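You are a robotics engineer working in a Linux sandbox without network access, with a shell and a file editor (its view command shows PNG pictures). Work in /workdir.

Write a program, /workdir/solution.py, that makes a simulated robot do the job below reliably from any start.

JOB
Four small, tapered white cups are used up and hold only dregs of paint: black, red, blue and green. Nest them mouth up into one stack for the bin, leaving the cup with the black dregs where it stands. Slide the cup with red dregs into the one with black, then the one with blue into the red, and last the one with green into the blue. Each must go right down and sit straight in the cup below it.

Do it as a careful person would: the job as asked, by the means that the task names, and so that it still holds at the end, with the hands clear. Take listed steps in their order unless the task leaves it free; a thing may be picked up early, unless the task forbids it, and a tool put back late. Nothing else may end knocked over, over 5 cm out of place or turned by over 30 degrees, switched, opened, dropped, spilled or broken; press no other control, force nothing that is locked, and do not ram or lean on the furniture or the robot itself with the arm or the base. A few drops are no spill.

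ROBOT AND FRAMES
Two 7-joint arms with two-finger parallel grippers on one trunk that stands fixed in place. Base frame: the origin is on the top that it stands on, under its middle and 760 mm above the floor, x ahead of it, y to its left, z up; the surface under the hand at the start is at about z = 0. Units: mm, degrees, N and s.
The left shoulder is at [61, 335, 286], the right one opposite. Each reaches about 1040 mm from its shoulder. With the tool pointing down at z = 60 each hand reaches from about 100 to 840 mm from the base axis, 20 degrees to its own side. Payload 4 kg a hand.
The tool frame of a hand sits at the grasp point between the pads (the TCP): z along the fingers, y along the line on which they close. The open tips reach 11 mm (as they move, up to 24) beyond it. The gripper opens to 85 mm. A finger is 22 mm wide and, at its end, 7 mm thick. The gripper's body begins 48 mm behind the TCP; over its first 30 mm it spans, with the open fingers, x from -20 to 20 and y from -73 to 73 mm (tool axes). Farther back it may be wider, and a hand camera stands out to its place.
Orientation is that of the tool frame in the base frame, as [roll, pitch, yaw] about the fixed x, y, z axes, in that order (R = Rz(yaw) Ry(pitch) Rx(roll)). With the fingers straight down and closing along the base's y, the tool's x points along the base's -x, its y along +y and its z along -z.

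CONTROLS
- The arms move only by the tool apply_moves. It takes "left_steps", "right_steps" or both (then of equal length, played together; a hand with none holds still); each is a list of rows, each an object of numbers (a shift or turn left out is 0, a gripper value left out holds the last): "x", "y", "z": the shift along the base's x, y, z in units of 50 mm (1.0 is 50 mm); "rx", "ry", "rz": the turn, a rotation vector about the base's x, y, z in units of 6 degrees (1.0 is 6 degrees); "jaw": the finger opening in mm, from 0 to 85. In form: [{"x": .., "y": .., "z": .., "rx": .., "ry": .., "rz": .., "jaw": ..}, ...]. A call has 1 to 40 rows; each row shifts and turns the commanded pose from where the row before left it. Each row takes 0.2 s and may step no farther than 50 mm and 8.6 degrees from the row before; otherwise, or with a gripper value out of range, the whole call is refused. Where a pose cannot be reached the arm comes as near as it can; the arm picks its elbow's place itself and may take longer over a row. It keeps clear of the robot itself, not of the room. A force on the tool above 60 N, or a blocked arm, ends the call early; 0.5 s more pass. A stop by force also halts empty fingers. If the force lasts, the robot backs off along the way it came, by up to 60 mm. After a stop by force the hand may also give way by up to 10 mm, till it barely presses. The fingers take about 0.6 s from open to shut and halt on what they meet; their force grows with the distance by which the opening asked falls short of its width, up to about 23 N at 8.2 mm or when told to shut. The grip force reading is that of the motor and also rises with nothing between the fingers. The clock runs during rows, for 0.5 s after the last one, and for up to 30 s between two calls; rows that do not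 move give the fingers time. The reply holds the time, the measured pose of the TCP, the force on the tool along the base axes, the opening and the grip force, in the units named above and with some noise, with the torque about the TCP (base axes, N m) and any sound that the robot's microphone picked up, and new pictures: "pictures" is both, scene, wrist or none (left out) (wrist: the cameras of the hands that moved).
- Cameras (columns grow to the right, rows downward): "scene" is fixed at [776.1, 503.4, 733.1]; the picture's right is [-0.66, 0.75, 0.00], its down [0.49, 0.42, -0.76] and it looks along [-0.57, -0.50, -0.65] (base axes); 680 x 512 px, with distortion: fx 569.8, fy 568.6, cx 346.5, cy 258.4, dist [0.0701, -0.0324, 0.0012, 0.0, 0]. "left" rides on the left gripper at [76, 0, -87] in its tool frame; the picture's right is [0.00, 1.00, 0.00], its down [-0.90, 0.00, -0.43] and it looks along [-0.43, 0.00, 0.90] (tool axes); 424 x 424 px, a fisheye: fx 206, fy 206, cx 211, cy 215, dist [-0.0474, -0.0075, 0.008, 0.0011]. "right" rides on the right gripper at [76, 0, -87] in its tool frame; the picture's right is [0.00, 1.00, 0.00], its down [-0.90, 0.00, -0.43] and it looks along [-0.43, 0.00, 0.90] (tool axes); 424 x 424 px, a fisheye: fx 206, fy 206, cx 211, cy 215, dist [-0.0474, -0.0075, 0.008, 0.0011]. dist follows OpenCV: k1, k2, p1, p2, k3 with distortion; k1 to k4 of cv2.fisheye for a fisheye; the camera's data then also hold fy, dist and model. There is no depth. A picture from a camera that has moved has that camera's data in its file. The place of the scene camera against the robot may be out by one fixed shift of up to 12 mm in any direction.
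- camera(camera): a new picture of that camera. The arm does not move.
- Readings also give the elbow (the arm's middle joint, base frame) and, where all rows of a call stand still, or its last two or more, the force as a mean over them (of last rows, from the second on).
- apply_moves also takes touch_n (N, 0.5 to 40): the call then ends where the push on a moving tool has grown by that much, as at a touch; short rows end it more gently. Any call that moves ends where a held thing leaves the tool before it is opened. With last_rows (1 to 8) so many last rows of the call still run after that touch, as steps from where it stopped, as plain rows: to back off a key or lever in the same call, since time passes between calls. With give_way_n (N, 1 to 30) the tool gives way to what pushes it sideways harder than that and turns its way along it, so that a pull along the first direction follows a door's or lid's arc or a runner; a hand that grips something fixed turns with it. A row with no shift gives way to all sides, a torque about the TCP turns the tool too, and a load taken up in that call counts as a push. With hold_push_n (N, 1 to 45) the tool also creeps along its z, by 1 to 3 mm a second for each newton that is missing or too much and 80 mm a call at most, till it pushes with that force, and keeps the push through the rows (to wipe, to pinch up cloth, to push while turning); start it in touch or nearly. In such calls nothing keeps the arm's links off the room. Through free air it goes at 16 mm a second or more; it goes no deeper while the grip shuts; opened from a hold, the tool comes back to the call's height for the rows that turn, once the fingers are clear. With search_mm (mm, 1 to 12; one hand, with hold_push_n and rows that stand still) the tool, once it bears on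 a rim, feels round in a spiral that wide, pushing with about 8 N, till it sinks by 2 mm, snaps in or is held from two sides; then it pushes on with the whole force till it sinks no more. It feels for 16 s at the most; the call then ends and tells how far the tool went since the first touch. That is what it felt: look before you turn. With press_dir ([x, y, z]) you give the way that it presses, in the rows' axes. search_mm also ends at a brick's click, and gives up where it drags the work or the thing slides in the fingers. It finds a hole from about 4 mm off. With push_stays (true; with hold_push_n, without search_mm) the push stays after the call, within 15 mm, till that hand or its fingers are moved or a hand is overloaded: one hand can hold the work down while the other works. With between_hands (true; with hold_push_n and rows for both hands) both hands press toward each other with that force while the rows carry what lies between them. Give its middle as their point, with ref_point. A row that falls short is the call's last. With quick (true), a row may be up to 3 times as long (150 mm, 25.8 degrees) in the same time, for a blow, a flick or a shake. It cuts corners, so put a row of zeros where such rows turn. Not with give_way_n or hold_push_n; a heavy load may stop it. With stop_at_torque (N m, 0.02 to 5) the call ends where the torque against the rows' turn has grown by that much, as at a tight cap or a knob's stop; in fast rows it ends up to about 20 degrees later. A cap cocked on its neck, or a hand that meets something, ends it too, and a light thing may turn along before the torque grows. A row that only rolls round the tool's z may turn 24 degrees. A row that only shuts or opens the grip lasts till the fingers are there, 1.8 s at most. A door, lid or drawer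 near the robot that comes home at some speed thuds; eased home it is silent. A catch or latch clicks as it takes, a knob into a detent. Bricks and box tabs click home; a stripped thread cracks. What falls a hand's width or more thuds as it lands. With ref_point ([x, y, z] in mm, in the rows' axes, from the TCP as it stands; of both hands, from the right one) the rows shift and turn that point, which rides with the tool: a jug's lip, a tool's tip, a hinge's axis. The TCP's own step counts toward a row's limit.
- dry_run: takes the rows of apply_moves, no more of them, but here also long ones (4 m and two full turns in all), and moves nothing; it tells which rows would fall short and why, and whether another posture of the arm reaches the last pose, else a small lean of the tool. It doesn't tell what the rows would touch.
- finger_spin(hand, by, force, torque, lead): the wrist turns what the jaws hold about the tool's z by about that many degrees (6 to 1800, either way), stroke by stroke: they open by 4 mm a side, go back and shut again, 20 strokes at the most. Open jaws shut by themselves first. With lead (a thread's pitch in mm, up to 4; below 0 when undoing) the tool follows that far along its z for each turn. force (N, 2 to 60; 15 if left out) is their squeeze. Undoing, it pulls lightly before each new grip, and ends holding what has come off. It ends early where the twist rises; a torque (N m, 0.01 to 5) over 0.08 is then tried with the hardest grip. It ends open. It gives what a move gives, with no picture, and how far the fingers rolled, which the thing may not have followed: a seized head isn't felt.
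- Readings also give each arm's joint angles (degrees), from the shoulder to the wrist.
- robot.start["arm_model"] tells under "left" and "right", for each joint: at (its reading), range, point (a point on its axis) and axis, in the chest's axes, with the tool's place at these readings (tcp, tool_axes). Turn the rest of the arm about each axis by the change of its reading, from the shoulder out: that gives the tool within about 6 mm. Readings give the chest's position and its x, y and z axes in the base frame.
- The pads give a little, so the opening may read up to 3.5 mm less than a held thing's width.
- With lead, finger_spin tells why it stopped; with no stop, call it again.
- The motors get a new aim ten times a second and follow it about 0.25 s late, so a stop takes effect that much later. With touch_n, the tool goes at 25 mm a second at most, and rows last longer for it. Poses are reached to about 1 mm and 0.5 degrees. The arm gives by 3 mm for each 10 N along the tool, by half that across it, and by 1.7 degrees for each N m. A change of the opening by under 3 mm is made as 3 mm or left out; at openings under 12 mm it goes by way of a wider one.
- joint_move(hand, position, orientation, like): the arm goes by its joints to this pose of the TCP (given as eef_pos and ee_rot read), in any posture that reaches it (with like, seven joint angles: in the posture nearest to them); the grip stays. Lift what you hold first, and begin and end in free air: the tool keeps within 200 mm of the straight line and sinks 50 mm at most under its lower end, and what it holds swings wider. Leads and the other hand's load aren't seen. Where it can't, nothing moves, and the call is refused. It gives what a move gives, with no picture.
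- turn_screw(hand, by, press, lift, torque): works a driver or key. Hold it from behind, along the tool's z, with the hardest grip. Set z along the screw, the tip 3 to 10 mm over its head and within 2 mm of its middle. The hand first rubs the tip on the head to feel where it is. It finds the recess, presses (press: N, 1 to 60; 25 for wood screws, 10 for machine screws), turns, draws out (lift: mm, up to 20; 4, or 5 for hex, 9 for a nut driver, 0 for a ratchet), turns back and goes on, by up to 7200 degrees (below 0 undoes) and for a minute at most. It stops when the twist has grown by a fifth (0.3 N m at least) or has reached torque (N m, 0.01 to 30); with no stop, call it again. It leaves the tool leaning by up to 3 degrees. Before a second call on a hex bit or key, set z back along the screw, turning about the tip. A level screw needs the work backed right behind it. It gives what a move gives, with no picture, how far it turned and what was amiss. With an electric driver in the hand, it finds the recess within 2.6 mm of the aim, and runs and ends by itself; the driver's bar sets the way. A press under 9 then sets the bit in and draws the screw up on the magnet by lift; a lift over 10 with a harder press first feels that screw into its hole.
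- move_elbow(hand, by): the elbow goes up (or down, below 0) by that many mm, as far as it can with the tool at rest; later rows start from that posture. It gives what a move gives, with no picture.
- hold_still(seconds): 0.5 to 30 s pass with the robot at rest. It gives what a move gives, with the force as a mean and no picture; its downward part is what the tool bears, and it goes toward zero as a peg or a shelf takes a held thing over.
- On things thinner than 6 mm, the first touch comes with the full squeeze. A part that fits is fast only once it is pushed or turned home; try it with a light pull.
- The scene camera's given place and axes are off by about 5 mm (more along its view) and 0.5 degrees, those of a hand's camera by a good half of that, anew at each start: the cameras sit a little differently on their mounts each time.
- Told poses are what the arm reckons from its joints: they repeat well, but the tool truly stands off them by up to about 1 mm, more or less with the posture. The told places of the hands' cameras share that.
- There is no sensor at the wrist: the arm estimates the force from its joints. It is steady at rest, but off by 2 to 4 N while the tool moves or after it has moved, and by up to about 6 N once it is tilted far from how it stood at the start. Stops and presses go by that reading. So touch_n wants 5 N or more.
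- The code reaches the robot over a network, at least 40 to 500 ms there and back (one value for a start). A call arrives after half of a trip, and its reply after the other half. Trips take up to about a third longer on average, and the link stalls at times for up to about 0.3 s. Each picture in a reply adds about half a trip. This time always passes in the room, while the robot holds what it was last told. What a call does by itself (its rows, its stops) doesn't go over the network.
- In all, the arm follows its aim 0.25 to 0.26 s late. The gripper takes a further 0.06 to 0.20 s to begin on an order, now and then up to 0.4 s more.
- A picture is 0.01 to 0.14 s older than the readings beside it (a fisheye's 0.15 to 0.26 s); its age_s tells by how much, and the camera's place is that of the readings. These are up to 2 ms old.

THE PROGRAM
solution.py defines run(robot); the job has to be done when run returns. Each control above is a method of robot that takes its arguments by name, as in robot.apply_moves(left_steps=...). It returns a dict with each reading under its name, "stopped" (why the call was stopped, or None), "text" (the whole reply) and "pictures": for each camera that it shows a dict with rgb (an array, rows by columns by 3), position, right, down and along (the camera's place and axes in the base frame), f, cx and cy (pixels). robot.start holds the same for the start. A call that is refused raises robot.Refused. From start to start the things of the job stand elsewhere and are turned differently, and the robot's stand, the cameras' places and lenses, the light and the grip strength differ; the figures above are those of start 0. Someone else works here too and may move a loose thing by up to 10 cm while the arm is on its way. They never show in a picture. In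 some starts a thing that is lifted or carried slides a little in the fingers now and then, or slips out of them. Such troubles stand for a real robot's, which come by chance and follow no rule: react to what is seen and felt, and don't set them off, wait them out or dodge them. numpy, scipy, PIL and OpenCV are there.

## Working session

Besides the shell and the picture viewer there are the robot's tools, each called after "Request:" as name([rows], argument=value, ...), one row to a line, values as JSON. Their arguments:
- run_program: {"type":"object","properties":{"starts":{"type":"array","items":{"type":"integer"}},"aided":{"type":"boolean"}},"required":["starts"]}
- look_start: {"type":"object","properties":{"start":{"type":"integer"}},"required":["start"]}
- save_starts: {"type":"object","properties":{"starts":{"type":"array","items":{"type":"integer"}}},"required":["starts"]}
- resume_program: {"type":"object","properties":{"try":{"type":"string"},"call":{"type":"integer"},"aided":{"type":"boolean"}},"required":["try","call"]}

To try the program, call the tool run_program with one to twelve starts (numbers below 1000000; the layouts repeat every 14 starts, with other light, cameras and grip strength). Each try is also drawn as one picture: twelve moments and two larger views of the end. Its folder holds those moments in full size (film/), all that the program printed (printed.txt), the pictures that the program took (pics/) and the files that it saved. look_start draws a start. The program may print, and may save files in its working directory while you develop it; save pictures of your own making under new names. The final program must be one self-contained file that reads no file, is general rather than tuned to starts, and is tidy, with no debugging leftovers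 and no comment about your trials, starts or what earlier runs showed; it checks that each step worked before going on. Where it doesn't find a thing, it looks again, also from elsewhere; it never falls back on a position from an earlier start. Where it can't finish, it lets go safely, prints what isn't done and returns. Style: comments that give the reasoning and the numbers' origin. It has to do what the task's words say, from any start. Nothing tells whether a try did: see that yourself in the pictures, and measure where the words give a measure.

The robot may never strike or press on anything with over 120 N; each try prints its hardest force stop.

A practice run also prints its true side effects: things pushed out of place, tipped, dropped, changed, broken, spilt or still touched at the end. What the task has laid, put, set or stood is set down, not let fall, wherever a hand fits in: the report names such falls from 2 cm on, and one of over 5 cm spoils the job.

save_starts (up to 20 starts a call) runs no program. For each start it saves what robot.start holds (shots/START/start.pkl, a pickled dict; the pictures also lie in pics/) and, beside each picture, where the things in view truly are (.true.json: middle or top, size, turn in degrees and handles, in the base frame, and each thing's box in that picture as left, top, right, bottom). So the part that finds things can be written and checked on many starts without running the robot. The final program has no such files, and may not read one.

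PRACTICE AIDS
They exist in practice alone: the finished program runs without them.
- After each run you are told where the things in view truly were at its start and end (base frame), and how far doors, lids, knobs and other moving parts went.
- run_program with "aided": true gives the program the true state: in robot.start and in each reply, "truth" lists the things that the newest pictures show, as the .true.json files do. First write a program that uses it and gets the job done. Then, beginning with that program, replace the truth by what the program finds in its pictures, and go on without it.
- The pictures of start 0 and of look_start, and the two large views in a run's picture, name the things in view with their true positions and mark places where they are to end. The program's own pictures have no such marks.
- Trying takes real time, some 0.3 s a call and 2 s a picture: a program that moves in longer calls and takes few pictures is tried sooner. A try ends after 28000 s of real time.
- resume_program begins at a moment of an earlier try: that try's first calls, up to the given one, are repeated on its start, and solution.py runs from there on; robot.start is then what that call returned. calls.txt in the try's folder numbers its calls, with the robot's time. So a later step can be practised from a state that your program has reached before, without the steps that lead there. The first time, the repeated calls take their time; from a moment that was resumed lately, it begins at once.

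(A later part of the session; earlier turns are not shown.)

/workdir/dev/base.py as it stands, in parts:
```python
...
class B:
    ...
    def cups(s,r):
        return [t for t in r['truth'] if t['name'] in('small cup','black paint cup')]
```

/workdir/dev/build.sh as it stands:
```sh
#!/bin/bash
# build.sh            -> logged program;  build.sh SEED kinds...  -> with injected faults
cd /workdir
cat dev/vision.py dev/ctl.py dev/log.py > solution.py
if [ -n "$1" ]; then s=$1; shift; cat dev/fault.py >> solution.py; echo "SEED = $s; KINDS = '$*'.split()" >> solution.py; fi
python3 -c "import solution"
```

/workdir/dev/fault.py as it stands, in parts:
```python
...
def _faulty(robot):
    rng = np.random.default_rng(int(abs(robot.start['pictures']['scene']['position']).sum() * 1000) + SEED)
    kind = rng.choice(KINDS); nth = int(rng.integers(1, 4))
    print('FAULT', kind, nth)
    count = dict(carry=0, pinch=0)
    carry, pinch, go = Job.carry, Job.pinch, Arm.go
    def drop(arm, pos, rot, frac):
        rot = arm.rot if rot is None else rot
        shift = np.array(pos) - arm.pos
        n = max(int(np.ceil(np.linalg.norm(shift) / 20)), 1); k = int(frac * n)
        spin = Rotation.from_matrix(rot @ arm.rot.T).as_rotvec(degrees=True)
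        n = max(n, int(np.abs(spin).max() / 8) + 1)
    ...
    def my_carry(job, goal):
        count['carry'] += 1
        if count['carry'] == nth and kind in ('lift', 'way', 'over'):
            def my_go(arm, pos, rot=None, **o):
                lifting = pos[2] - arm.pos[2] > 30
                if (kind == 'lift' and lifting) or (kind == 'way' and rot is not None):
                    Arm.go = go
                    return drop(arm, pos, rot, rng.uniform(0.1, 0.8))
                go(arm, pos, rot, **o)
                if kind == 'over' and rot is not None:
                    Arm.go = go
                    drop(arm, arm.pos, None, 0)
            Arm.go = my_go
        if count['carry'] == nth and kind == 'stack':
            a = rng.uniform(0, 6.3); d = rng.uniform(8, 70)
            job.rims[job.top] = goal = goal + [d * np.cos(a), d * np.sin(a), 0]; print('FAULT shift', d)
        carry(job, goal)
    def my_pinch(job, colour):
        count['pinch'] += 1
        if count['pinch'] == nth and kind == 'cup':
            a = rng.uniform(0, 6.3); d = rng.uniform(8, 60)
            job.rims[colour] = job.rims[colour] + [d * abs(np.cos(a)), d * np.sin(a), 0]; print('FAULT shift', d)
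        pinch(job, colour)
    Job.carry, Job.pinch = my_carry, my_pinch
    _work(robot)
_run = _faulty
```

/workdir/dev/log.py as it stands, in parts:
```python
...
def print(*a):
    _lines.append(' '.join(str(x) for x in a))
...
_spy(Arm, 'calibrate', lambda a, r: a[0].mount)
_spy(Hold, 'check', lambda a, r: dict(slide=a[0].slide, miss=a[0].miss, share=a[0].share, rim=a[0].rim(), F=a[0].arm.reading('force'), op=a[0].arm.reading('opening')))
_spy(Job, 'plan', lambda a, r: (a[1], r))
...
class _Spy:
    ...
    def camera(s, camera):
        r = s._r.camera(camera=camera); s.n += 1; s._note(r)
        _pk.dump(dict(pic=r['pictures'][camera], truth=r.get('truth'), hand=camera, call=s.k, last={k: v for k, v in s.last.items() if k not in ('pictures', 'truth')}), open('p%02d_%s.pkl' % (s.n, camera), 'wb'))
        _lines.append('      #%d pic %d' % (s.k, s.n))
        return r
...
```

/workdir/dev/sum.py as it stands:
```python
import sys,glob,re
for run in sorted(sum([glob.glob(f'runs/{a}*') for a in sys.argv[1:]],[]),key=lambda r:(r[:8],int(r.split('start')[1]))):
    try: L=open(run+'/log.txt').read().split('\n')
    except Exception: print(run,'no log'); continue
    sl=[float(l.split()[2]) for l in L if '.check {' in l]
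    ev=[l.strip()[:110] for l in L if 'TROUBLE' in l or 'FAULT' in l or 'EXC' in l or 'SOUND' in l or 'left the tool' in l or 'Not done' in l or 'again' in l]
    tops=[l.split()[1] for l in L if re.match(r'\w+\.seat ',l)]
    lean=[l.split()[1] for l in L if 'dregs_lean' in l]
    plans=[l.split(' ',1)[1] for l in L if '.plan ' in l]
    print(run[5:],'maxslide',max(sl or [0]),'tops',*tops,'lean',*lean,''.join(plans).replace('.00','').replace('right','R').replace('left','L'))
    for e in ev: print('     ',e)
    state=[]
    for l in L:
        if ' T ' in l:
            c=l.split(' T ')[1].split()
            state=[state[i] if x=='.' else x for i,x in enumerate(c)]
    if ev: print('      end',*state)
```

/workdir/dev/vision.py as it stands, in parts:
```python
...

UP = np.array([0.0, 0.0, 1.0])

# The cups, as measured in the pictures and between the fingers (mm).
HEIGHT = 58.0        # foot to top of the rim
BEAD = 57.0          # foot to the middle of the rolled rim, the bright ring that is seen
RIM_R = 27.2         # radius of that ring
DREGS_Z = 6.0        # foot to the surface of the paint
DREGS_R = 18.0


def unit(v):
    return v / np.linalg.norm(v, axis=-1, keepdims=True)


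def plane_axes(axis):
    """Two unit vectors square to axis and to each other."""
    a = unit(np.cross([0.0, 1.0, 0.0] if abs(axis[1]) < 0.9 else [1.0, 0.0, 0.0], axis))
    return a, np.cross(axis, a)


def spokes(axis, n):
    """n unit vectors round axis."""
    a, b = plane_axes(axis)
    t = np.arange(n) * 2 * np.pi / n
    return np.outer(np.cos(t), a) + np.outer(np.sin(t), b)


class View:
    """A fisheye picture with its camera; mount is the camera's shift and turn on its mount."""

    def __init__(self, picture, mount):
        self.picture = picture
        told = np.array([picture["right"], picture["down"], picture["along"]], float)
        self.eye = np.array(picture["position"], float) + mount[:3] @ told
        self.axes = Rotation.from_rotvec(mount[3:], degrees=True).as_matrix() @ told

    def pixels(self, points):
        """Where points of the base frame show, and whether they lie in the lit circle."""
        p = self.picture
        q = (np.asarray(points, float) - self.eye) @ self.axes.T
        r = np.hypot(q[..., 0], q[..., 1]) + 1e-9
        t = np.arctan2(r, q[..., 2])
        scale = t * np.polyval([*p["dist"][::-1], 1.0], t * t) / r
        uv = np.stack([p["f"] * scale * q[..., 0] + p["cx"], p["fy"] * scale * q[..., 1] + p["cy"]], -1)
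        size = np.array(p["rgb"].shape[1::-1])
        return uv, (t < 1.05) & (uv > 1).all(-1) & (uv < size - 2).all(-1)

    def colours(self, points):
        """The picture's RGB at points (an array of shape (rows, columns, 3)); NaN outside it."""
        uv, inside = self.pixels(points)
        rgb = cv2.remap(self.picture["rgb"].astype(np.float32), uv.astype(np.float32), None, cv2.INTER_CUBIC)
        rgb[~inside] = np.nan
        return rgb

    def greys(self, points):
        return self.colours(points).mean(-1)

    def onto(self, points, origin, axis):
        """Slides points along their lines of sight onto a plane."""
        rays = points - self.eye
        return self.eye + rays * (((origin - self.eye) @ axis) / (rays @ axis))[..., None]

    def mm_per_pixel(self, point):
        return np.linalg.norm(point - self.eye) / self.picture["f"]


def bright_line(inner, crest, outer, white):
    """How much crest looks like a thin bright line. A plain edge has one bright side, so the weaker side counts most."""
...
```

```bash
cd /workdir; python3 - <<'E'
v=open('dev/vision.py').read()
head='''"""Nests four used paint cups into one stack: red into black, blue into red, green into blue.

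The cups are thin, and a grip across the mouth would dent them. So each is pinched by its wall, one
finger inside and one outside, which also leaves room for it to go right down into the cup below.
Only the hand cameras are used: they see the paint from above, and from close by they place a rim
to about half a millimetre. After any trouble the program looks at the table anew and goes on from
what it finds there.

Units are mm, degrees and N, in the base frame. A cup's place ("rim") is the middle of its mouth.
"""

'''
def rep(a,b):
    global v
    assert v.count(a)==1,(a,v.count(a))
    v=v.replace(a,b)
v=head+v
rep('''UP = np.array([0.0, 0.0, 1.0])

# The cups, as measured in the pictures and between the fingers (mm).
HEIGHT = 58.0        # foot to top of the rim
BEAD = 57.0          # foot to the middle of the rolled rim, the bright ring that is seen
RIM_R = 27.2         # radius of that ring
DREGS_Z = 6.0        # foot to the surface of the paint
DREGS_R = 18.0


def unit(v):
    return v / np.linalg.norm(v, axis=-1, keepdims=True)


def plane_axes(axis):
    """Two unit vectors square to axis and to each other."""
    a = unit(np.cross([0.0, 1.0, 0.0] if abs(axis[1]) < 0.9 else [1.0, 0.0, 0.0], axis))
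    return a, np.cross(axis, a)


def spokes(axis, n):
    """n unit vectors round axis."""
    a, b = plane_axes(axis)
    t = np.arange(n) * 2 * np.pi / n
    return np.outer(np.cos(t), a) + np.outer(np.sin(t), b)
''','''UP = np.array([0.0, 0.0, 1.0])
ORDER = ("black", "red", "blue", "green")  # the stack, from the bottom up

# The cups' measured sizes.
HEIGHT = 58.0   # foot to the top of the rim
BEAD = 57.0     # foot to the middle of the rolled rim, the bright ring that a camera sees
RIM_R = 27.2    # radius of that ring
DREGS_Z = 6.0   # foot to the surface of the paint
DREGS_R = 18.0  # radius of that surface
TAPER = 7.0     # the wall's angle to the axis
PITCH = 26.0    # rim to rim of two cups that are nested right down


def unit(v):
    return v / np.linalg.norm(v, axis=-1, keepdims=True)


def level(v):
    return v * [1.0, 1.0, 0.0]


def apart(a, b):
    """Distance as seen from above."""
    return np.linalg.norm(level(a - b), axis=-1)


def stacked_z(colour):
    """The height of this cup's rim once it is in the stack."""
    return BEAD + PITCH * ORDER.index(colour)


# ---------------------------------------------------------------------------------------- seeing


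def spokes(n):
    """n level unit vectors, evenly spread."""
    t = np.arange(n) * 2 * np.pi / n
    return np.c_[np.cos(t), np.sin(t), np.zeros(n)]
''')
i=v.index('class View:')
v=v[:i]+'''class View:
    """A fisheye picture with its camera; mount is the camera's shift and turn on its mount."""

    def __init__(self, picture, mount):
        self.picture = picture
        told = np.array([picture["right"], picture["down"], picture["along"]], float)
        self.eye = np.array(picture["position"], float) + mount[:3] @ told
        self.axes = Rotation.from_rotvec(mount[3:], degrees=True).as_matrix() @ told

    def pixels(self, points):
        """Where points show, and whether that is in the lit circle (60 degrees round the axis)."""
        p = self.picture
        q = (np.asarray(points, float) - self.eye) @ self.axes.T
        r = np.hypot(q[..., 0], q[..., 1]) + 1e-9
        t = np.arctan2(r, q[..., 2])
        scale = t * np.polyval([*p["dist"][::-1], 1.0], t * t) / r
        uv = scale[..., None] * q[..., :2] * [p["f"], p["fy"]] + [p["cx"], p["cy"]]
        size = np.array(p["rgb"].shape[1::-1])
        return uv, (t < 1.05) & (uv > 1).all(-1) & (uv < size - 2).all(-1)

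    def colours(self, points):
        """The picture's RGB at a grid of points (rows, columns, 3); NaN outside the picture."""
        uv, inside = self.pixels(points)
        rgb = cv2.remap(self.picture["rgb"].astype(np.float32), uv.astype(np.float32), None, cv2.INTER_CUBIC)
        rgb[~inside] = np.nan
        return rgb

    def greys(self, points):
        return self.colours(points).mean(-1)

    def onto(self, points, z):
        """Slides points along their lines of sight to the height z."""
        rays = points - self.eye
        return self.eye + rays * (z - self.eye[2]) / rays[..., 2:]

    def mm_per_pixel(self, point):
        return np.linalg.norm(point - self.eye) / self.picture["f"]


def bright_line(inner, crest, outer, white):
    """How much crest looks like a thin bright line, as a share of white.

    The cups are white on a white table, but the rolled rim catches more light than either. A plain
    edge, as of a stain or a finger, falls off to one side only, so the weaker side counts most.
    """
    rise, fall = crest - inner, crest - outer
    line = 0.75 * np.minimum(rise, fall) + 0.25 * np.minimum(np.maximum(rise, fall), 0.15 * white)
    return np.nan_to_num(np.where(crest > 0.6 * white, line / white, 0.0))


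def trace_rim(view, centre, reach, hidden):
    """Looks along 72 spokes for the sharpest bright line within reach of the expected rim.

    Returns the spokes, how far outside the expected rim the line lies, and its contrast (0 if unseen).
    """
    step = 0.25
    gap = int(round(1.6 * max(1.0, view.mm_per_pixel(centre)) / step))  # just past the bead, or its blur
    offsets = np.arange(-int(reach / step) - gap, int(reach / step) + gap + 1) * step
    fan = spokes(3 * 72)
    points = centre + fan[:, None] * (RIM_R + offsets)[None, :, None]
    grey = view.greys(points)
    if hidden is not None:
        grey[hidden(points)] = np.nan
    # Each spoke is the mean of three neighbours, against the camera's grain.
    grey = cv2.GaussianBlur(np.roll(grey, 1, 0).reshape(72, 3, -1).mean(1), (7, 1), 1.5)
    crest, inner, outer = grey[:, gap:-gap], grey[:, :-2 * gap], grey[:, 2 * gap:]
    white = np.nanpercentile(crest, 80) if np.isfinite(crest).any() else 255.0
    line = bright_line(inner, crest, outer, white)
    best = line.argmax(1)
    return fan[::3], offsets[gap:-gap][best], line.max(1) * (best > 0) * (best < line.shape[1] - 1)


def fit_rim(view, centre, reach=6.0, hidden=None, free_radius=True):
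    """Fits a rim at the height of centre and within reach of it: (centre, radius, share of it seen).

    hidden tells which points lie behind something. A rim counts in full from 3 % of contrast on;
    under 1.2 % a line is only grain.
    """
    near = max(0.7, 0.6 * view.mm_per_pixel(centre))  # how well a point of the rim can be placed
    for width in (reach, 3.0, 2.5):
        fan, offset, contrast = trace_rim(view, centre, width, hidden)
        weight = np.clip(contrast / 0.03, 0, 1)
        design = np.c_[fan[:, :2], np.ones(len(fan))]  # offset = shift along the spoke + extra radius
        stiff = np.diag([1e-3, 1e-3, 0.5 if free_radius else 30.0])
        # Begin with the shift that most spokes agree on, so that stains cannot pull the fit.
        grid = np.arange(-width, width + 0.1, 0.5)
        shifts = np.array([(x, y, 0.0) for x in grid for y in grid])
        fit = shifts[(np.exp(-((offset - shifts @ design.T) / (1.5 * near)) ** 2) @ weight).argmax()]
        for _ in range(6):
            w = weight * np.clip(1 - ((offset - design @ fit) / (2.5 * near)) ** 2, 0, 1) ** 2
            fit = np.linalg.solve(design.T @ (design * w[:, None]) + stiff, design.T @ (w * offset))
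        centre = centre + level(fit)
    return centre, RIM_R + fit[2], np.mean((np.abs(offset - design @ fit) < near) & (contrast > 0.012))


def dregs_colour(view, rim):
    """Names the paint seen through the mouth at rim: a colour, "other", or None if the wall hides it."""
    radii = np.sqrt(np.linspace(0.02, 0.75, 14)) * DREGS_R
    disc = rim - (BEAD - DREGS_Z) * UP + spokes(36)[:, None] * radii[None, :, None]
    seen = apart(view.onto(disc, rim[2]), rim) < RIM_R - 2.5 - 1.5 * view.mm_per_pixel(rim)
    paint = view.colours(disc)[seen]
    paint = paint[np.isfinite(paint).all(-1)]
    if len(paint) < 0.2 * seen.size:
        return None
    # Dividing by the white rim takes out the camera's colour cast and brightness.
    ring = view.colours(rim + spokes(72)[None] * RIM_R)[0]
    rgb = np.median(paint, 0) / np.nanpercentile(ring, 70, axis=0)
    _, second, first = np.sort(rgb)
    if not second < 0.36:  # all four paints are dark in two channels; gold, white and the table are not
        return "other"
    # Glare adds to all channels alike, so the lead of the strongest one tells the colour. It is
    # about 0.01 for black and 0.07 or more for green, the dullest of the three.
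    return ("red", "green", "blue")[rgb.argmax()] if first - second > 0.035 else "black"


def dregs_lean(view, rim):
    """How far a cup seen from straight above leans: its paint then lies off the rim's middle."""
    steps = np.arange(-26.0, 26.1, 0.5)
    grid = np.stack([*np.meshgrid(steps, steps), np.zeros((len(steps),) * 2)], -1)
    grey, off = view.greys(rim - (BEAD - DREGS_Z) * UP + grid), np.linalg.norm(grid, axis=-1)
    paint, wall = np.nanmedian(grey[off < 10]), np.nanmedian(grey[(off > DREGS_R + 4) & (off < 26)])
    middle = grid[(grey < (paint + wall) / 2) & (off < 26)].mean(0)
    return np.degrees(np.arctan2(np.linalg.norm(middle), BEAD - DREGS_Z))


def ring_candidates(view, z):
    """The ten places at height z where the picture, redrawn as a plan, best resembles a rim."""
    cell = 1.5  # about a pixel, seen from the lookouts
    count = int(min(1.1 * (view.eye[2] - z), 340.0) / cell)  # farther out the paint is hidden anyway
    steps = np.arange(-count, count + 1) * cell
    plan = np.stack([*np.meshgrid(view.eye[0] + steps, view.eye[1] + steps, indexing="ij"),
                     np.full((len(steps),) * 2, z)], -1)
    grey = cv2.GaussianBlur(view.greys(plan), (3, 3), 0.5)
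    white = np.nanpercentile(grey, 70)
    gap = max(2.5, 1.9 * view.mm_per_pixel(plan[count, count]))

    def shifted(image, v):
        move = np.float32([[1, 0, -v[1] / cell], [0, 1, -v[0] / cell]])
        return cv2.warpAffine(image, move, image.shape, borderValue=np.nan)

    score = np.zeros_like(grey)  # the share of a rim's spokes that would meet a bright line
    for spoke in spokes(32):
        line = bright_line(shifted(grey, -gap * spoke), grey, shifted(grey, gap * spoke), white)
        line = np.clip(line / 0.05, 0, 1).astype(np.float32)
        # Blur and the camera's unknown place make the ring look a little larger or smaller.
        sizes = [shifted(line, spoke * (RIM_R + extra)) for extra in (-1.0, 0.3, 1.6)]
        score += np.nan_to_num(np.fmax.reduce(sizes)) / 32
    peaks = np.argwhere((score == cv2.dilate(score, np.ones((15, 15), np.uint8))) & (score > 0.25))
    return [plan[tuple(p)] for p in sorted(peaks, key=lambda p: -score[tuple(p)])[:10]]


def sight(view, heights):
    """The cups whose rims may lie at these heights, as (colour, view, rim, misfit).

    There is no depth, but a rim taken at the wrong height comes out with the wrong radius.
    """
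    found = []
    for z in heights:
        for guess in ring_candidates(view, z):
            rim, radius, share = fit_rim(view, guess, reach=4.0)
            colour = dregs_colour(view, rim)
            if share > 0.55 and colour in ORDER:
                found.append((colour, view, rim, abs(radius - RIM_R - 0.3) - share))  # blur adds 0.3
    return found


def fit_mount(sightings):
    """The camera's shift and turn on its mount, from rims sighted in several poses.

    A sighting is (name, view, rim as it appears there, rim as it is known to be or None).
    Sightings of one name show one rim, whose place on the table is solved for as well.
    """
    guess = {name: rim for name, _, rim, known in sightings if known is None}
    # The mounts are told to be off by about 3 mm, more along the view, and 0.3 degrees.
    spread = np.array([3.0, 3.0, 4.0, 0.3, 0.3, 0.3])

    def misses(x):
        rims = {name: guess[name] + [*x[6 + 2 * i:8 + 2 * i], 0.0] for i, name in enumerate(guess)}
        off = [View(view.picture, x[:6]).pixels(rims.get(name, known))[0] - view.pixels(rim)[0]
               for name, view, rim, known in sightings]
        return np.r_[np.concatenate(off) / 0.5, x[:6] / spread]  # a rim's middle is good to half a pixel

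    return least_squares(misses, np.zeros(6 + 2 * len(guess)), loss="soft_l1", f_scale=2.0).x[:6]
'''
open('dev/vision.py','w').write(v)
E
cat > dev/ctl.py <<'E'


# -------------------------------------------------------------------------------------- planning

TIP = 24.0           # the shut fingertips reach this far beyond the TCP
PINCH_DEPTH = 20.0   # tips below the rim: less than PITCH, so the outer finger stays off the cup below
PINCH_R = 23.3       # radius of the wall's middle at the TCP, which is then 4 mm above the rim
JAW_READY = 22.0     # the wall between the fingers with 8 mm to spare on each side
HOVER = 36.0         # from this far back the tips are 16 mm above the rim and the camera sees most of it
CAMERA_AHEAD = 76.0  # the hand camera's place along the tool's x

# A heading is the bearing of the tool's x. These keep the camera on the side away from the robot.
HEADINGS = range(-90, 91, 10)
# From these places the hand camera sees into cups all over the table in front of the robot.
LOOKOUTS = ((150, 0), (150, -150), (260, -150), (260, 0), (260, 150), (150, 150))
LOOKOUT_Z = 310.0

# The robot's own parts, from its description and its pictures. Its post stands between the
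# shoulders, close to the cups, on a round foot with a flat bracket (PLATE, two corners of a box).
SHOULDER = {"left": np.array([61.0, 335.0, 286.0]), "right": np.array([61.0, -335.0, 286.0])}
PLATE = np.array([[-121.0, -29.0, -100.0], [73.0, 29.0, 100.0]])
# The hand as balls (x, y, z, radius) in the tool frame: two fingers, then body, camera and wrist.
HAND = np.array([(0, sign * y, z, r) for sign in (-1, 1) for y, z, r in
                 ((13, 14, 12), (18, -3, 14), (27, -22, 20), (37, -42, 21), (46, -61, 21))]
                + [(0, 0, -88, 45), (76, 0, -87, 28), (-50, 0, -105, 32),
                   (0, 0, -150, 48), (60, 0, -165, 45), (0, 0, -220, 48)], float)


def turn(axis, degrees):
    return Rotation.from_rotvec(np.asarray(axis, float) * degrees, degrees=True).as_matrix()


def facing(heading):
    """The tool straight down."""
    return turn(UP, heading) @ np.diag([1.0, -1.0, -1.0])


def heading_of(rot):
    return np.degrees(np.arctan2(rot[1, 0], rot[0, 0]))


def pinch_pose(rim, heading, wall):
    """The tool on an upright cup's wall, on the side +y or -y of the tool (wall is 1 or -1).

    The fingers lean with the wall, so that the cup hangs upright.
    """
    out = wall * facing(heading)[:, 1]
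    rot = turn(np.cross(UP, out), TAPER) @ facing(heading)
    return rim + (HEIGHT - BEAD) * UP + PINCH_R * out + (PINCH_DEPTH - TIP) * rot[:, 2], rot


def overhead_pose(rim, heading):
    """The camera straight above a rim, with the fingertips well clear of it."""
    rot = facing(heading)
    return rim + 70.0 * UP - CAMERA_AHEAD * rot[:, 0], rot


def off_plate(points):
    """The level vector to points from the nearest place of the post's bracket."""
    return level(points - np.clip(points, *PLATE))


def pillar_gap(points, foot, radius, top):
    """Distance from points to an upright cylinder, negative inside it."""
    side, over = apart(points, foot) - radius, points[:, 2] - top
    return np.hypot(np.maximum(side, 0), np.maximum(over, 0)) + np.minimum(np.maximum(side, over), 0)


def clearance(pos, rot, rims):
    """The least gap between the hand and the post, the table, the arms' bases and the cups at rims."""
    c = pos + HAND[:, :3] @ rot.T
    post = np.hypot(c[:, 0] + 5 + 0.25 * (c[:, 2] - 100), c[:, 1]) - 22  # it leans back by 14 degrees
    gaps = [post, np.linalg.norm(c - np.clip(c, *PLATE), axis=1), pillar_gap(c, 0, 48, 45), c[:, 2] + 10]
    gaps += [pillar_gap(c, shoulder, 55, 340) for shoulder in SHOULDER.values()]
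    gaps += [pillar_gap(c, rim, RIM_R + 1, rim[2] + 1) for rim in rims]
    return (np.min(gaps, 0) - HAND[:, 3]).min()


def in_reach(side, pos, rot):
    """The wrist lies 310 behind the TCP; the elbow's range keeps it 262 to 705 from the shoulder."""
    wrist = pos - 310.0 * rot[:, 2] - SHOULDER[side]
    twist = (heading_of(rot) - np.degrees(np.arctan2(wrist[1], wrist[0])) + 180) % 360 - 180
    return 262 < np.linalg.norm(wrist) < 705 and abs(twist) < 140


def best_pose(side, poses, rims=()):
    """The pose with the most room (25 mm is ample) and the least turn: (merit, position, rotation).

    A merit below zero means that the arm cannot take any of them safely.
    """
    def merit(pos, rot):
        if not in_reach(side, pos, rot):
            return -np.inf
        return min(clearance(pos, rot, rims), 25.0) - 0.05 * abs(heading_of(rot))
    return max(((merit(*pose), *pose) for pose in poses), key=lambda rated: rated[0])


# ---------------------------------------------------------------------------------------- acting

TOUCH = 6.0  # N; the force reading is off by up to 4 N while the arm moves


class Trouble(Exception):
    """A step did not work, or things are not as they were thought to be."""


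class Arm:
    """One arm with its camera. pos and rot are the pose last commanded."""

    def __init__(self, robot, side):
        self.robot, self.side, self.reply = robot, side, robot.start
        self.mount, self.sightings = np.zeros(6), []
        self.pos, self.rot = self.measured()

    def reading(self, name):
        return self.reply[f"{self.side}_{name}"]

    def measured(self):
        return (np.array(self.reading("eef_pos"), float),
                Rotation.from_euler("xyz", self.reading("ee_rot"), degrees=True).as_matrix())

    def play(self, rows, **options):
        """Plays rows, and returns why they were stopped, if they were."""
        try:
            self.reply = self.robot.apply_moves(**{f"{self.side}_steps": rows}, **options)
        except self.robot.Refused as refusal:
            self.pos, self.rot = self.measured()
            raise Trouble(f"a move was refused ({refusal})") from refusal
        if self.reply["stopped"]:
            self.pos, self.rot = self.measured()
        return self.reply["stopped"]

    def move(self, pos, rot=None, speed=150.0, jaw=None, **options):
        """A straight move at speed (mm/s); returns why it was stopped, if it was."""
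        pos, rot = np.array(pos, float), self.rot if rot is None else rot
        # A wide swing goes by way of heading 0, never round the back, where the wrist's range ends.
        swing = heading_of(rot) - heading_of(self.rot)
        if abs(swing) > 120 and abs(heading_of(self.rot)) < 100:
            stopped = self.move((self.pos + pos) / 2, turn(UP, swing / 2) @ self.rot, speed, jaw, **options)
            if stopped:
                return stopped
        # Rows last 0.2 s, turn by 8.6 degrees at most, and count in units of 50 mm and 6 degrees.
        shift, spin = pos - self.pos, Rotation.from_matrix(rot @ self.rot.T).as_rotvec(degrees=True)
        count = int(np.ceil(max(np.linalg.norm(shift) / (0.2 * speed), np.linalg.norm(spin) / 8.0, 1)))
        row = dict(zip(("x", "y", "z", "rx", "ry", "rz"), map(float, np.r_[shift / 50, spin / 6] / count)))
        if jaw is not None:
            row["jaw"] = jaw
        self.pos, self.rot = pos, rot
        rows = [row] * count + [{}]  # the still row lets the arm settle before a picture
        for first in range(0, len(rows), 40):
            if self.play(rows[first:first + 40], **options):
                break
        return self.reply["stopped"]

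    def go(self, pos, rot=None, **options):
        """A move through free air, which has to arrive."""
        stopped = self.move(pos, rot, **options)
        if stopped and "left the tool" in stopped and not self.holding():
            stopped = self.move(pos, rot, **options)  # nothing is in the way; callers check their cup
        if stopped or np.linalg.norm(self.measured()[0] - pos) > 5:
            self.pos, self.rot = self.measured()
            raise Trouble(f"the {self.side} arm did not get through")

    def rise(self, z, **options):
        if self.pos[2] < z:
            self.go([*self.pos[:2], z], **options)

    def jaws(self, opening):
        self.play([{"jaw": opening}, {}])

    def holding(self):
        """Shut on a cup's wall and rim, the opening reads about 6 mm."""
        return 3.0 < self.reading("opening") < 10.0

    def look(self):
        return View(self.robot.camera(camera=self.side)["pictures"][self.side], self.mount)

    def calibrate(self, sightings):
        self.sightings += sightings
        if self.sightings:
            self.mount = fit_mount(self.sightings)


class Hold:
    """A cup pinched by its wall. It is sound while the camera confirms how it sits in the fingers."""

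    def __init__(self, arm, colour, wall):
        self.arm, self.colour, self.wall = arm, colour, wall
        pos, rot = pinch_pose(np.zeros(3), 0, wall)
        self.place = self.seen = -pos @ rot  # the rim in the tool frame: as it is, and as it appears
        self.slide, self.sound = 0.0, False
        self.origin = self.rim()

    def rim(self):
        pos, rot = self.arm.measured()
        return pos + rot @ (self.place + [0.0, 0.0, self.slide])

    def learn(self):
        """Looks at the cup before it is lifted.

        The flat pads centre the curved wall, so this rim's place is known and refines the camera's.
        """
        view = self.arm.look()
        seen, _, share = fit_rim(view, self.rim())
        if share < 0.25:  # the fingers hide much of it
            raise Trouble(f"the {self.colour} cup is not in the fingers as it should be")
        self.arm.calibrate([(None, view, seen, self.rim())])
        pos, rot = self.arm.measured()
        self.seen = (fit_rim(View(view.picture, self.arm.mount), self.rim())[0] - pos) @ rot
        self.sound = True

    def feel(self):
        if not self.arm.holding():
            raise Trouble(f"the {self.colour} cup slipped out")

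    def check(self):
        """Measures how far the cup has slid, and returns the picture.

        Between flat pads a wall slides along the fingers, so a rim that appears shifted is put
        where its line of sight meets that way. If the two miss each other, the cup has turned.
        """
        self.feel()
        view = self.arm.look()
        pos, rot = self.arm.measured()
        first = pos + rot @ self.seen
        fits = [fit_rim(view, first + slide * rot[:, 2], reach=4.0) for slide in np.arange(0, PINCH_DEPTH, 5)]
        seen, _, share = max(fits, key=lambda fit: fit[2])
        ways = np.c_[rot[:, 2], unit(view.eye - seen)]
        along = np.linalg.lstsq(ways, seen - first, rcond=None)[0]
        self.slide = along[0]
        if share < 0.25 or np.linalg.norm(first + ways @ along - seen) > 4.0:
            self.sound = False
            raise Trouble(f"the {self.colour} cup has turned in the fingers")
        return view

    def hides(self, view):
        """A test for points that lie behind this cup, taken as a cone 3 mm wider than it is."""
        rim = self.rim()
        slices = [(rim - depth * UP, RIM_R + 3 - 0.15 * depth) for depth in np.linspace(0, BEAD, 8)]
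        return lambda points: np.any([apart(view.onto(points, at[2]), at) < r for at, r in slices], 0)


class Job:
    def __init__(self, robot):
        self.robot = robot
        self.arms = {side: Arm(robot, side) for side in SHOULDER}
        self.arm = self.arms["right"]  # one arm works; the other takes over only where it reaches better
        self.hold = None
        self.rims = {}         # the cups that stand free, and the top one of the stack
        self.heights = {BEAD}  # where rims can be by now
        self.top = ORDER[0]    # the top cup of the stack
        self.proved = None     # the last one that was seen to sit well there

    def ceiling(self):
        return max([rim[2] for rim in self.rims.values()] + [stacked_z(self.top)])

    def clear(self, arm):
        """Straight up, till even a held cup passes over all others with room to spare."""
        arm.rise(self.ceiling() + 2 * HEIGHT + 4)

    def park(self, arm):
        """Out to the arm's own side, above the bottles and away from the other arm's work."""
        self.clear(arm)
        arm.go([420.0, np.sign(SHOULDER[arm.side][1]) * 400.0, 340.0])

    def take_up(self, side):
        """Brings an arm to work. The first time, it finds the cups and calibrates its camera on them."""
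        self.park(self.arms["left" if side == "right" else "right"])
        arm = self.arm = self.arms[side]
        if abs(heading_of(arm.rot)) > 135:
            # The camera is on the robot's side; turn it round the way that unwinds the last joint.
            axis = self.robot.start["arm_model"][side]["axis"][6]
            way = -np.sign(arm.reading("joint angles")[6] * axis[2])
            arm.go([420, arm.pos[1], 340], facing(180 + way * 90))
        arm.go([*LOOKOUTS[0], LOOKOUT_Z], facing(0), jaw=85)
        if arm.sightings:
            return
        # A shift on the mount turns with the hand and the cups do not: so look with three headings.
        views = [arm.look()]
        for y, heading in ((60, -60), (-60, 60)):
            arm.go([170, y, self.ceiling() + 153], facing(heading))
            views.append(arm.look())
        found = [cup for view in views for cup in sight(view, self.heights)]
        self.note(found)
        arm.calibrate([(colour, view, rim, None) for colour, view, rim, _ in found
                       if colour in self.rims and np.linalg.norm(rim - self.rims[colour]) < 18])
        if not self.note([cup for view in views for cup in sight(View(view.picture, arm.mount), self.heights)]):
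            self.survey()

    def note(self, found):
        """Takes over what was seen, and tells whether that accounts for all four cups."""
        self.rims, top = {}, None
        for colour in ORDER:
            # Only the stack's top cup shows its paint: the first in order that is seen at its height.
            heights = (BEAD,) if top else (BEAD, stacked_z(colour))
            fits = [cup for cup in found if cup[0] == colour and cup[2][2] in heights]
            if fits:
                self.rims[colour] = min(fits, key=lambda cup: cup[3])[2]
                if self.rims[colour][2] == stacked_z(colour):
                    top = self.top = colour
        known = [*self.rims, self.hold and self.hold.colour]
        return bool(top) and all(colour in known for colour in ORDER[ORDER.index(top):])

    def survey(self):
        """Looks from one lookout after another till all cups are accounted for."""
        arm, found = self.arm, []
        self.clear(arm)
        # A held cup stays upright, and no higher than it has to be.
        z, rot = (arm.pos[2], arm.rot) if self.hold else (LOOKOUT_Z, facing(0))
        for x, y in LOOKOUTS:
            arm.go([x, y, z], rot)
            found += sight(arm.look(), self.heights)
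            if self.note(found):
                break

    def find(self, colour):
        if colour not in self.rims:
            raise Trouble(f"the {colour} cup is not to be seen")
        return self.rims[colour]

    def plan(self, colour):
        """The arm, wall and heading that have most room, both to take this cup and to nest it."""
        rim, goal = self.find(colour), level(self.find(self.top)) + stacked_z(colour) * UP
        others = [other for name, other in self.rims.items() if name != colour]

        def rated(side, wall):
            pick = best_pose(side, [pinch_pose(rim, heading, wall) for heading in HEADINGS], others)
            put = best_pose(side, [pinch_pose(goal, heading, wall) for heading in HEADINGS])
            # The arm at work goes on unless the other one has clearly more room.
            return min(pick[0], put[0]) + 8.0 * (side == self.arm.side), side, wall, heading_of(pick[2])
        merit, side, wall, heading = max(rated(side, wall) for side in SHOULDER for wall in (-1, 1))
        if merit < 0:
            raise Trouble(f"neither hand has room to take the {colour} cup")
        return side, wall, heading

    def pinch(self, colour):
        """Takes a cup by its wall, after a last look from close by in case it has been moved."""
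        side, wall, heading = self.plan(colour)
        if side != self.arm.side:
            self.take_up(side)
            return self.pinch(colour)
        arm, rim = self.arm, self.rims[colour]
        pos, rot = pinch_pose(rim, heading, wall)
        z = max(self.ceiling() + 2 * TIP, PLATE[1, 2] + TIP + 10)  # the tips pass over cups and bracket
        arm.rise(z)
        arm.go([*pos[:2], z], rot, jaw=JAW_READY)
        for _ in range(3):
            arm.go(pos - HOVER * rot[:, 2])
            view = arm.look()
            seen, _, share = fit_rim(view, rim, reach=8.0)
            if share < 0.45 or dregs_colour(view, seen) not in (colour, None):
                raise Trouble(f"the {colour} cup is no longer where it was")
            rim, moved = seen, apart(seen, rim)
            pos, rot = pinch_pose(rim, heading, wall)
            if moved < 3.0:
                break
        self.rims[colour] = rim
        arm.go(pos - HOVER * rot[:, 2])
        if arm.move(pos, touch_n=TOUCH + 1) and np.linalg.norm(arm.pos - pos) > 3:
            raise Trouble(f"a finger met something above the {colour} cup")
        arm.jaws(0)
        if not arm.holding():
            arm.jaws(min(arm.reading("opening") + JAW_READY, 85))
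            raise Trouble(f"the fingers missed the {colour} cup")
        self.hold = Hold(arm, colour, wall)
        del self.rims[colour]
        self.heights.add(stacked_z(colour))  # should it slip out over the stack, it may end there
        self.hold.learn()

    def carry(self, goal):
        """Lifts the held cup and brings it upright over goal."""
        arm, hold = self.arm, self.hold
        away = off_plate(hold.rim())
        if np.linalg.norm(away) < 40 and hold.rim()[2] < BEAD + 5:
            # Its rim would brush the bracket's overhang on the way up: draw it out first.
            arm.go(arm.pos + 6 * UP, speed=50)
            arm.go(arm.pos + 40 * unit(away) - away, speed=50)
        z = self.ceiling()
        if np.linalg.norm(off_plate(np.linspace(hold.rim(), goal, 30)), axis=1).min() < 35:
            z = max(z, PLATE[1, 2])
        # The foot clears everything even if the cup slides down to the very fingertips.
        over = level(goal) + (z + HEIGHT + PINCH_DEPTH + 3) * UP
        merit, pos, rot = best_pose(arm.side, [pinch_pose(over, heading, hold.wall) for heading in HEADINGS])
        if merit < 0:
            hold.sound = False
            raise Trouble(f"the {arm.side} hand has no room to bring the {hold.colour} cup there")
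        arm.rise(pos[2], speed=100)
        hold.feel()
        arm.go(pos, rot, speed=100)

    def aim(self):
        """Lines the held cup up with the stack. One picture shows both rims, so camera errors cancel."""
        arm, hold = self.arm, self.hold
        for _ in range(3):
            view = hold.check()
            top, _, share = fit_rim(view, self.rims[self.top], hidden=hold.hides(view), free_radius=False)
            if share < 0.25:  # the held cup hides about half of it
                raise Trouble("the stack is no longer where it was")
            self.rims[self.top] = top
            off = level(top - hold.rim())
            arm.go(arm.pos + off, speed=50)
            if np.linalg.norm(off) < 3.0:  # the foot is 7 mm a side narrower than the mouth
                return
        raise Trouble(f"the {hold.colour} cup would not line up with the stack")

    def seat(self):
        """Slides the held cup down till it bears, checks its height, pushes it home and lets go."""
        arm, hold = self.arm, self.hold
        z = stacked_z(hold.colour)
        for _ in range(3):
            arm.move(arm.pos + (z - 8 - hold.rim()[2]) * UP, speed=20, touch_n=TOUCH)
            # A stop a little too early may be rubbing or noise. One much too early is the foot on a rim.
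            if not 4.0 < hold.rim()[2] - z < 25.0:
                break
        hold.check()
        if abs(hold.rim()[2] - z) > 6.0:
            hold.sound = False
            raise Trouble(f"the {hold.colour} cup did not go right down")
        # The arm gives 3 mm for each 10 N, so this is a push of 10 to 15 N, eased before the fingers open.
        arm.move(arm.pos - 4.5 * UP, speed=10)
        arm.move(arm.pos + 3.5 * UP, speed=10)
        self.rims.pop(self.top, None)
        self.top = hold.colour
        self.let_go(z)

    def set_down(self):
        """Stands the held cup on a free spot near where it was taken."""
        arm, hold = self.arm, self.hold
        steps = np.arange(-90.0, 91.0, 15.0)
        spots = [level(hold.origin) + [x, y, BEAD] for x in steps for y in steps]

        def merit(spot):
            # 85 mm between middles leaves room for a finger. Beyond x = 270 lies the painting's pad.
            room = min([apart(spot, rim) for rim in self.rims.values()]
                       + [45 + np.linalg.norm(off_plate(spot)), 85])
            usable = in_reach(arm.side, *pinch_pose(spot, 0, hold.wall)) and 100 < spot[0] < 270
            return usable, room - 0.1 * apart(spot, hold.origin)
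        self.carry(max(spots, key=merit))
        arm.go(arm.pos + (BEAD + PINCH_DEPTH + 5 - hold.rim()[2] - hold.slide) * UP, speed=100)
        self.lower()

    def lower(self):
        """Lowers the held cup till it bears on something, and lets go."""
        self.arm.move(self.arm.pos + (BEAD - 6 - self.hold.rim()[2]) * UP, speed=20, touch_n=TOUCH)
        self.let_go(BEAD)

    def let_go(self, z):
        """Opens, and backs out along the wall."""
        arm, hold, self.hold = self.arm, self.hold, None
        self.rims[hold.colour] = level(hold.rim()) + z * UP
        arm.jaws(JAW_READY)
        arm.go(arm.pos - (PINCH_DEPTH + 25) * arm.rot[:, 2], speed=60)

    def inspect(self):
        """Looks into the stack's top cup and tells whether it sits straight and right down."""
        colour = self.top
        poses = [overhead_pose(self.find(colour), heading) for heading in HEADINGS]
        if best_pose(self.arm.side, poses)[0] < 0:
            self.take_up(max(SHOULDER, key=lambda side: best_pose(side, poses)[0]))
        arm = self.arm
        merit, pos, rot = best_pose(arm.side, poses)
        if merit < 0:
            raise Trouble("neither hand has room to look into the stack")
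        arm.rise(pos[2])
        arm.go(pos, rot)
        view = arm.look()
        rim, radius, share = fit_rim(view, self.find(colour))
        if share < 0.7 or dregs_colour(view, rim) != colour:
            raise Trouble(f"the {colour} cup is not seen on top of the stack")
        self.rims[colour] = rim
        # A rim that stands too high looks too large. The limits are thrice the scatter of these measures.
        too_high = (view.eye - rim)[2] * (1 - RIM_R / radius)
        return colour == ORDER[0] or (dregs_lean(view, rim) < 4.0 and too_high < 7.0)

    def take_stock(self):
        """Finds out how things stand: at first, and again after any trouble."""
        arm = self.arm
        if not arm.sightings:
            return self.take_up(arm.side)
        arm.play([{}] * 3)
        if self.hold and not arm.holding():
            self.hold = None
            arm.jaws(JAW_READY)
        self.survey()
        if self.hold and not self.hold.sound:
            self.set_down()

    def work(self):
        """Nests the cups that remain, each only once the one below it is seen to sit well."""
        while self.proved != ORDER[-1]:
            if self.hold:
                self.carry(self.find(self.top))
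                self.aim()
                self.seat()
            elif self.top == self.proved:
                self.pinch(ORDER[ORDER.index(self.top) + 1])
            else:
                if not self.inspect():
                    self.pinch(self.top)
                    self.seat()
                    if not self.inspect():
                        raise Trouble(f"the {self.top} cup does not sit well")
                self.proved = self.top

    def leave(self):
        """Ends with the hand empty and clear."""
        if self.hold and self.arm.holding():
            try:
                self.set_down()
            except Trouble:
                if self.hold:
                    self.lower()
        self.park(self.arm)


def run(robot):
    job = Job(robot)
    for _ in range(8):  # enough for two mishaps with each cup
        try:
            job.take_stock()
            job.work()
            break
        except Trouble as trouble:
            print(f"Setback: {trouble}.")
    try:
        job.leave()
    except Trouble as trouble:
        print(f"The hand may not be clear: {trouble}.")
    undone = range(ORDER.index(job.proved or ORDER[0]) + 1, len(ORDER))
    for i in undone:
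        print(f"Not done: the {ORDER[i]} cup into the {ORDER[i - 1]} one.")
    if not undone:
        print("Done: black, red, blue and green are nested in one stack.")
E
sed -i 's/slide=a\[0\].slide, miss=a\[0\].miss, share=a\[0\].share, /slide=a[0].slide, /' dev/log.py
sed -i "s/'TROUBLE' in l/'TROUBLE' in l or 'Setback' in l or 'may not' in l/" dev/sum.py
dev/build.sh; python3 -m pyflakes solution.py 2>/dev/null | head; awk 'length>115' dev/vision.py dev/ctl.py; grep -h "inspect.fit_rim\|dregs_lean" runs/01[56]*/log.txt | head -8
```

```text
inspect.fit_rim ([221.4  40.9  57. ] 26.91 1.00)
inspect.fit_rim ([222.   40.4  83. ] 26.89 0.97)
inspect.dregs_lean 0.27
inspect.fit_rim ([222.   40.7 109. ] 27.10 1.00)
inspect.dregs_lean 0.28
inspect.fit_rim ([222.   41.1 135. ] 27.05 1.00)
inspect.dregs_lean 0.47
inspect.fit_rim ([176.7 -15.1  57. ] 27.10 1.00)
```

```bash
cd /workdir; python3 - <<'E'
v=open('dev/ctl.py').read()
def rep(a,b):
    global v
    assert v.count(a)==1,(a,v.count(a))
    v=v.replace(a,b)
rep('''    def plan(self, colour):
        """The arm, wall and heading that have most room, both to take this cup and to nest it."""
        rim, goal = self.find(colour), level(self.find(self.top)) + stacked_z(colour) * UP
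''','''    def goal(self, colour):
        return level(self.find(self.top)) + stacked_z(colour) * UP

    def plan(self, colour):
        """The arm, wall and heading that have most room, both to take this cup and to nest it."""
        rim, goal = self.find(colour), self.goal(colour)
''')
rep('''        """Lifts the held cup and brings it upright over goal."""
        arm, hold = self.arm, self.hold
''','''        """Lifts the held cup and brings it upright over goal, with the heading that has room down there."""
        arm, hold = self.arm, self.hold
        merit, pos, rot = best_pose(arm.side, [pinch_pose(goal, heading, hold.wall) for heading in HEADINGS])
        if merit < 0:
            hold.sound = False
            raise Trouble(f"the {arm.side} hand has no room to put the {hold.colour} cup there")
''')
rep('''        over = level(goal) + (z + HEIGHT + PINCH_DEPTH + 3) * UP
        merit, pos, rot = best_pose(arm.side, [pinch_pose(over, heading, hold.wall) for heading in HEADINGS])
        if merit < 0:
            hold.sound = False
            raise Trouble(f"the {arm.side} hand has no room to bring the {hold.colour} cup there")
''','''        pos = pos + (z + HEIGHT + PINCH_DEPTH + 3 - goal[2]) * UP
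''')
rep('self.carry(self.find(self.top))','self.carry(self.goal(self.hold.colour))')
open('dev/ctl.py','w').write(v)

v=open('dev/fault.py').read()
rep("kind = rng.choice(KINDS); nth = int(rng.integers(1, 4))","kind = rng.choice(KINDS); nth = int(rng.integers(1, 4))\n    if _os.environ.get('K'): kind = _os.environ['K']")
rep("job.rims[job.top] = goal = goal + [d * np.cos(a), d * np.sin(a), 0]; print('FAULT shift', d)",
    "s = np.array([d * np.cos(a), d * np.sin(a), 0]); job.rims[job.top] = job.rims[job.top] + s; goal = goal + s; print('FAULT shift', d)")
rep("    Job.carry, Job.pinch = my_carry, my_pinch\n",'''    Job.carry, Job.pinch = my_carry, my_pinch
    inspect, aim, plan = Job.inspect, Job.aim, Job.plan
    count.update(inspect=0, aim=0)
    def my_inspect(job):
        count['inspect'] += 1
        return inspect(job) and not (kind == 'reseat' and count['inspect'] == nth + 1)
    def my_aim(job):
        count['aim'] += 1
        if kind == 'setdown' and count['aim'] == nth:
            job.hold.sound = False
            raise Trouble('injected')
        if kind == 'giveup' and count['aim'] >= nth:
            raise Trouble('injected')
        aim(job)
    def my_plan(job, colour):
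        if kind == 'left' and ORDER.index(colour) == nth:
            keep = globals()['in_reach']
            globals()['in_reach'] = lambda side, *a: side == 'left' and keep(side, *a)
            try: return plan(job, colour)
            finally: globals()['in_reach'] = keep
        return plan(job, colour)
    Job.inspect, Job.aim, Job.plan = my_inspect, my_aim, my_plan
''')
open('dev/fault.py','w').write(v)
E
dev/build.sh 2 left left reseat setdown giveup
```

```text
(no output)
```

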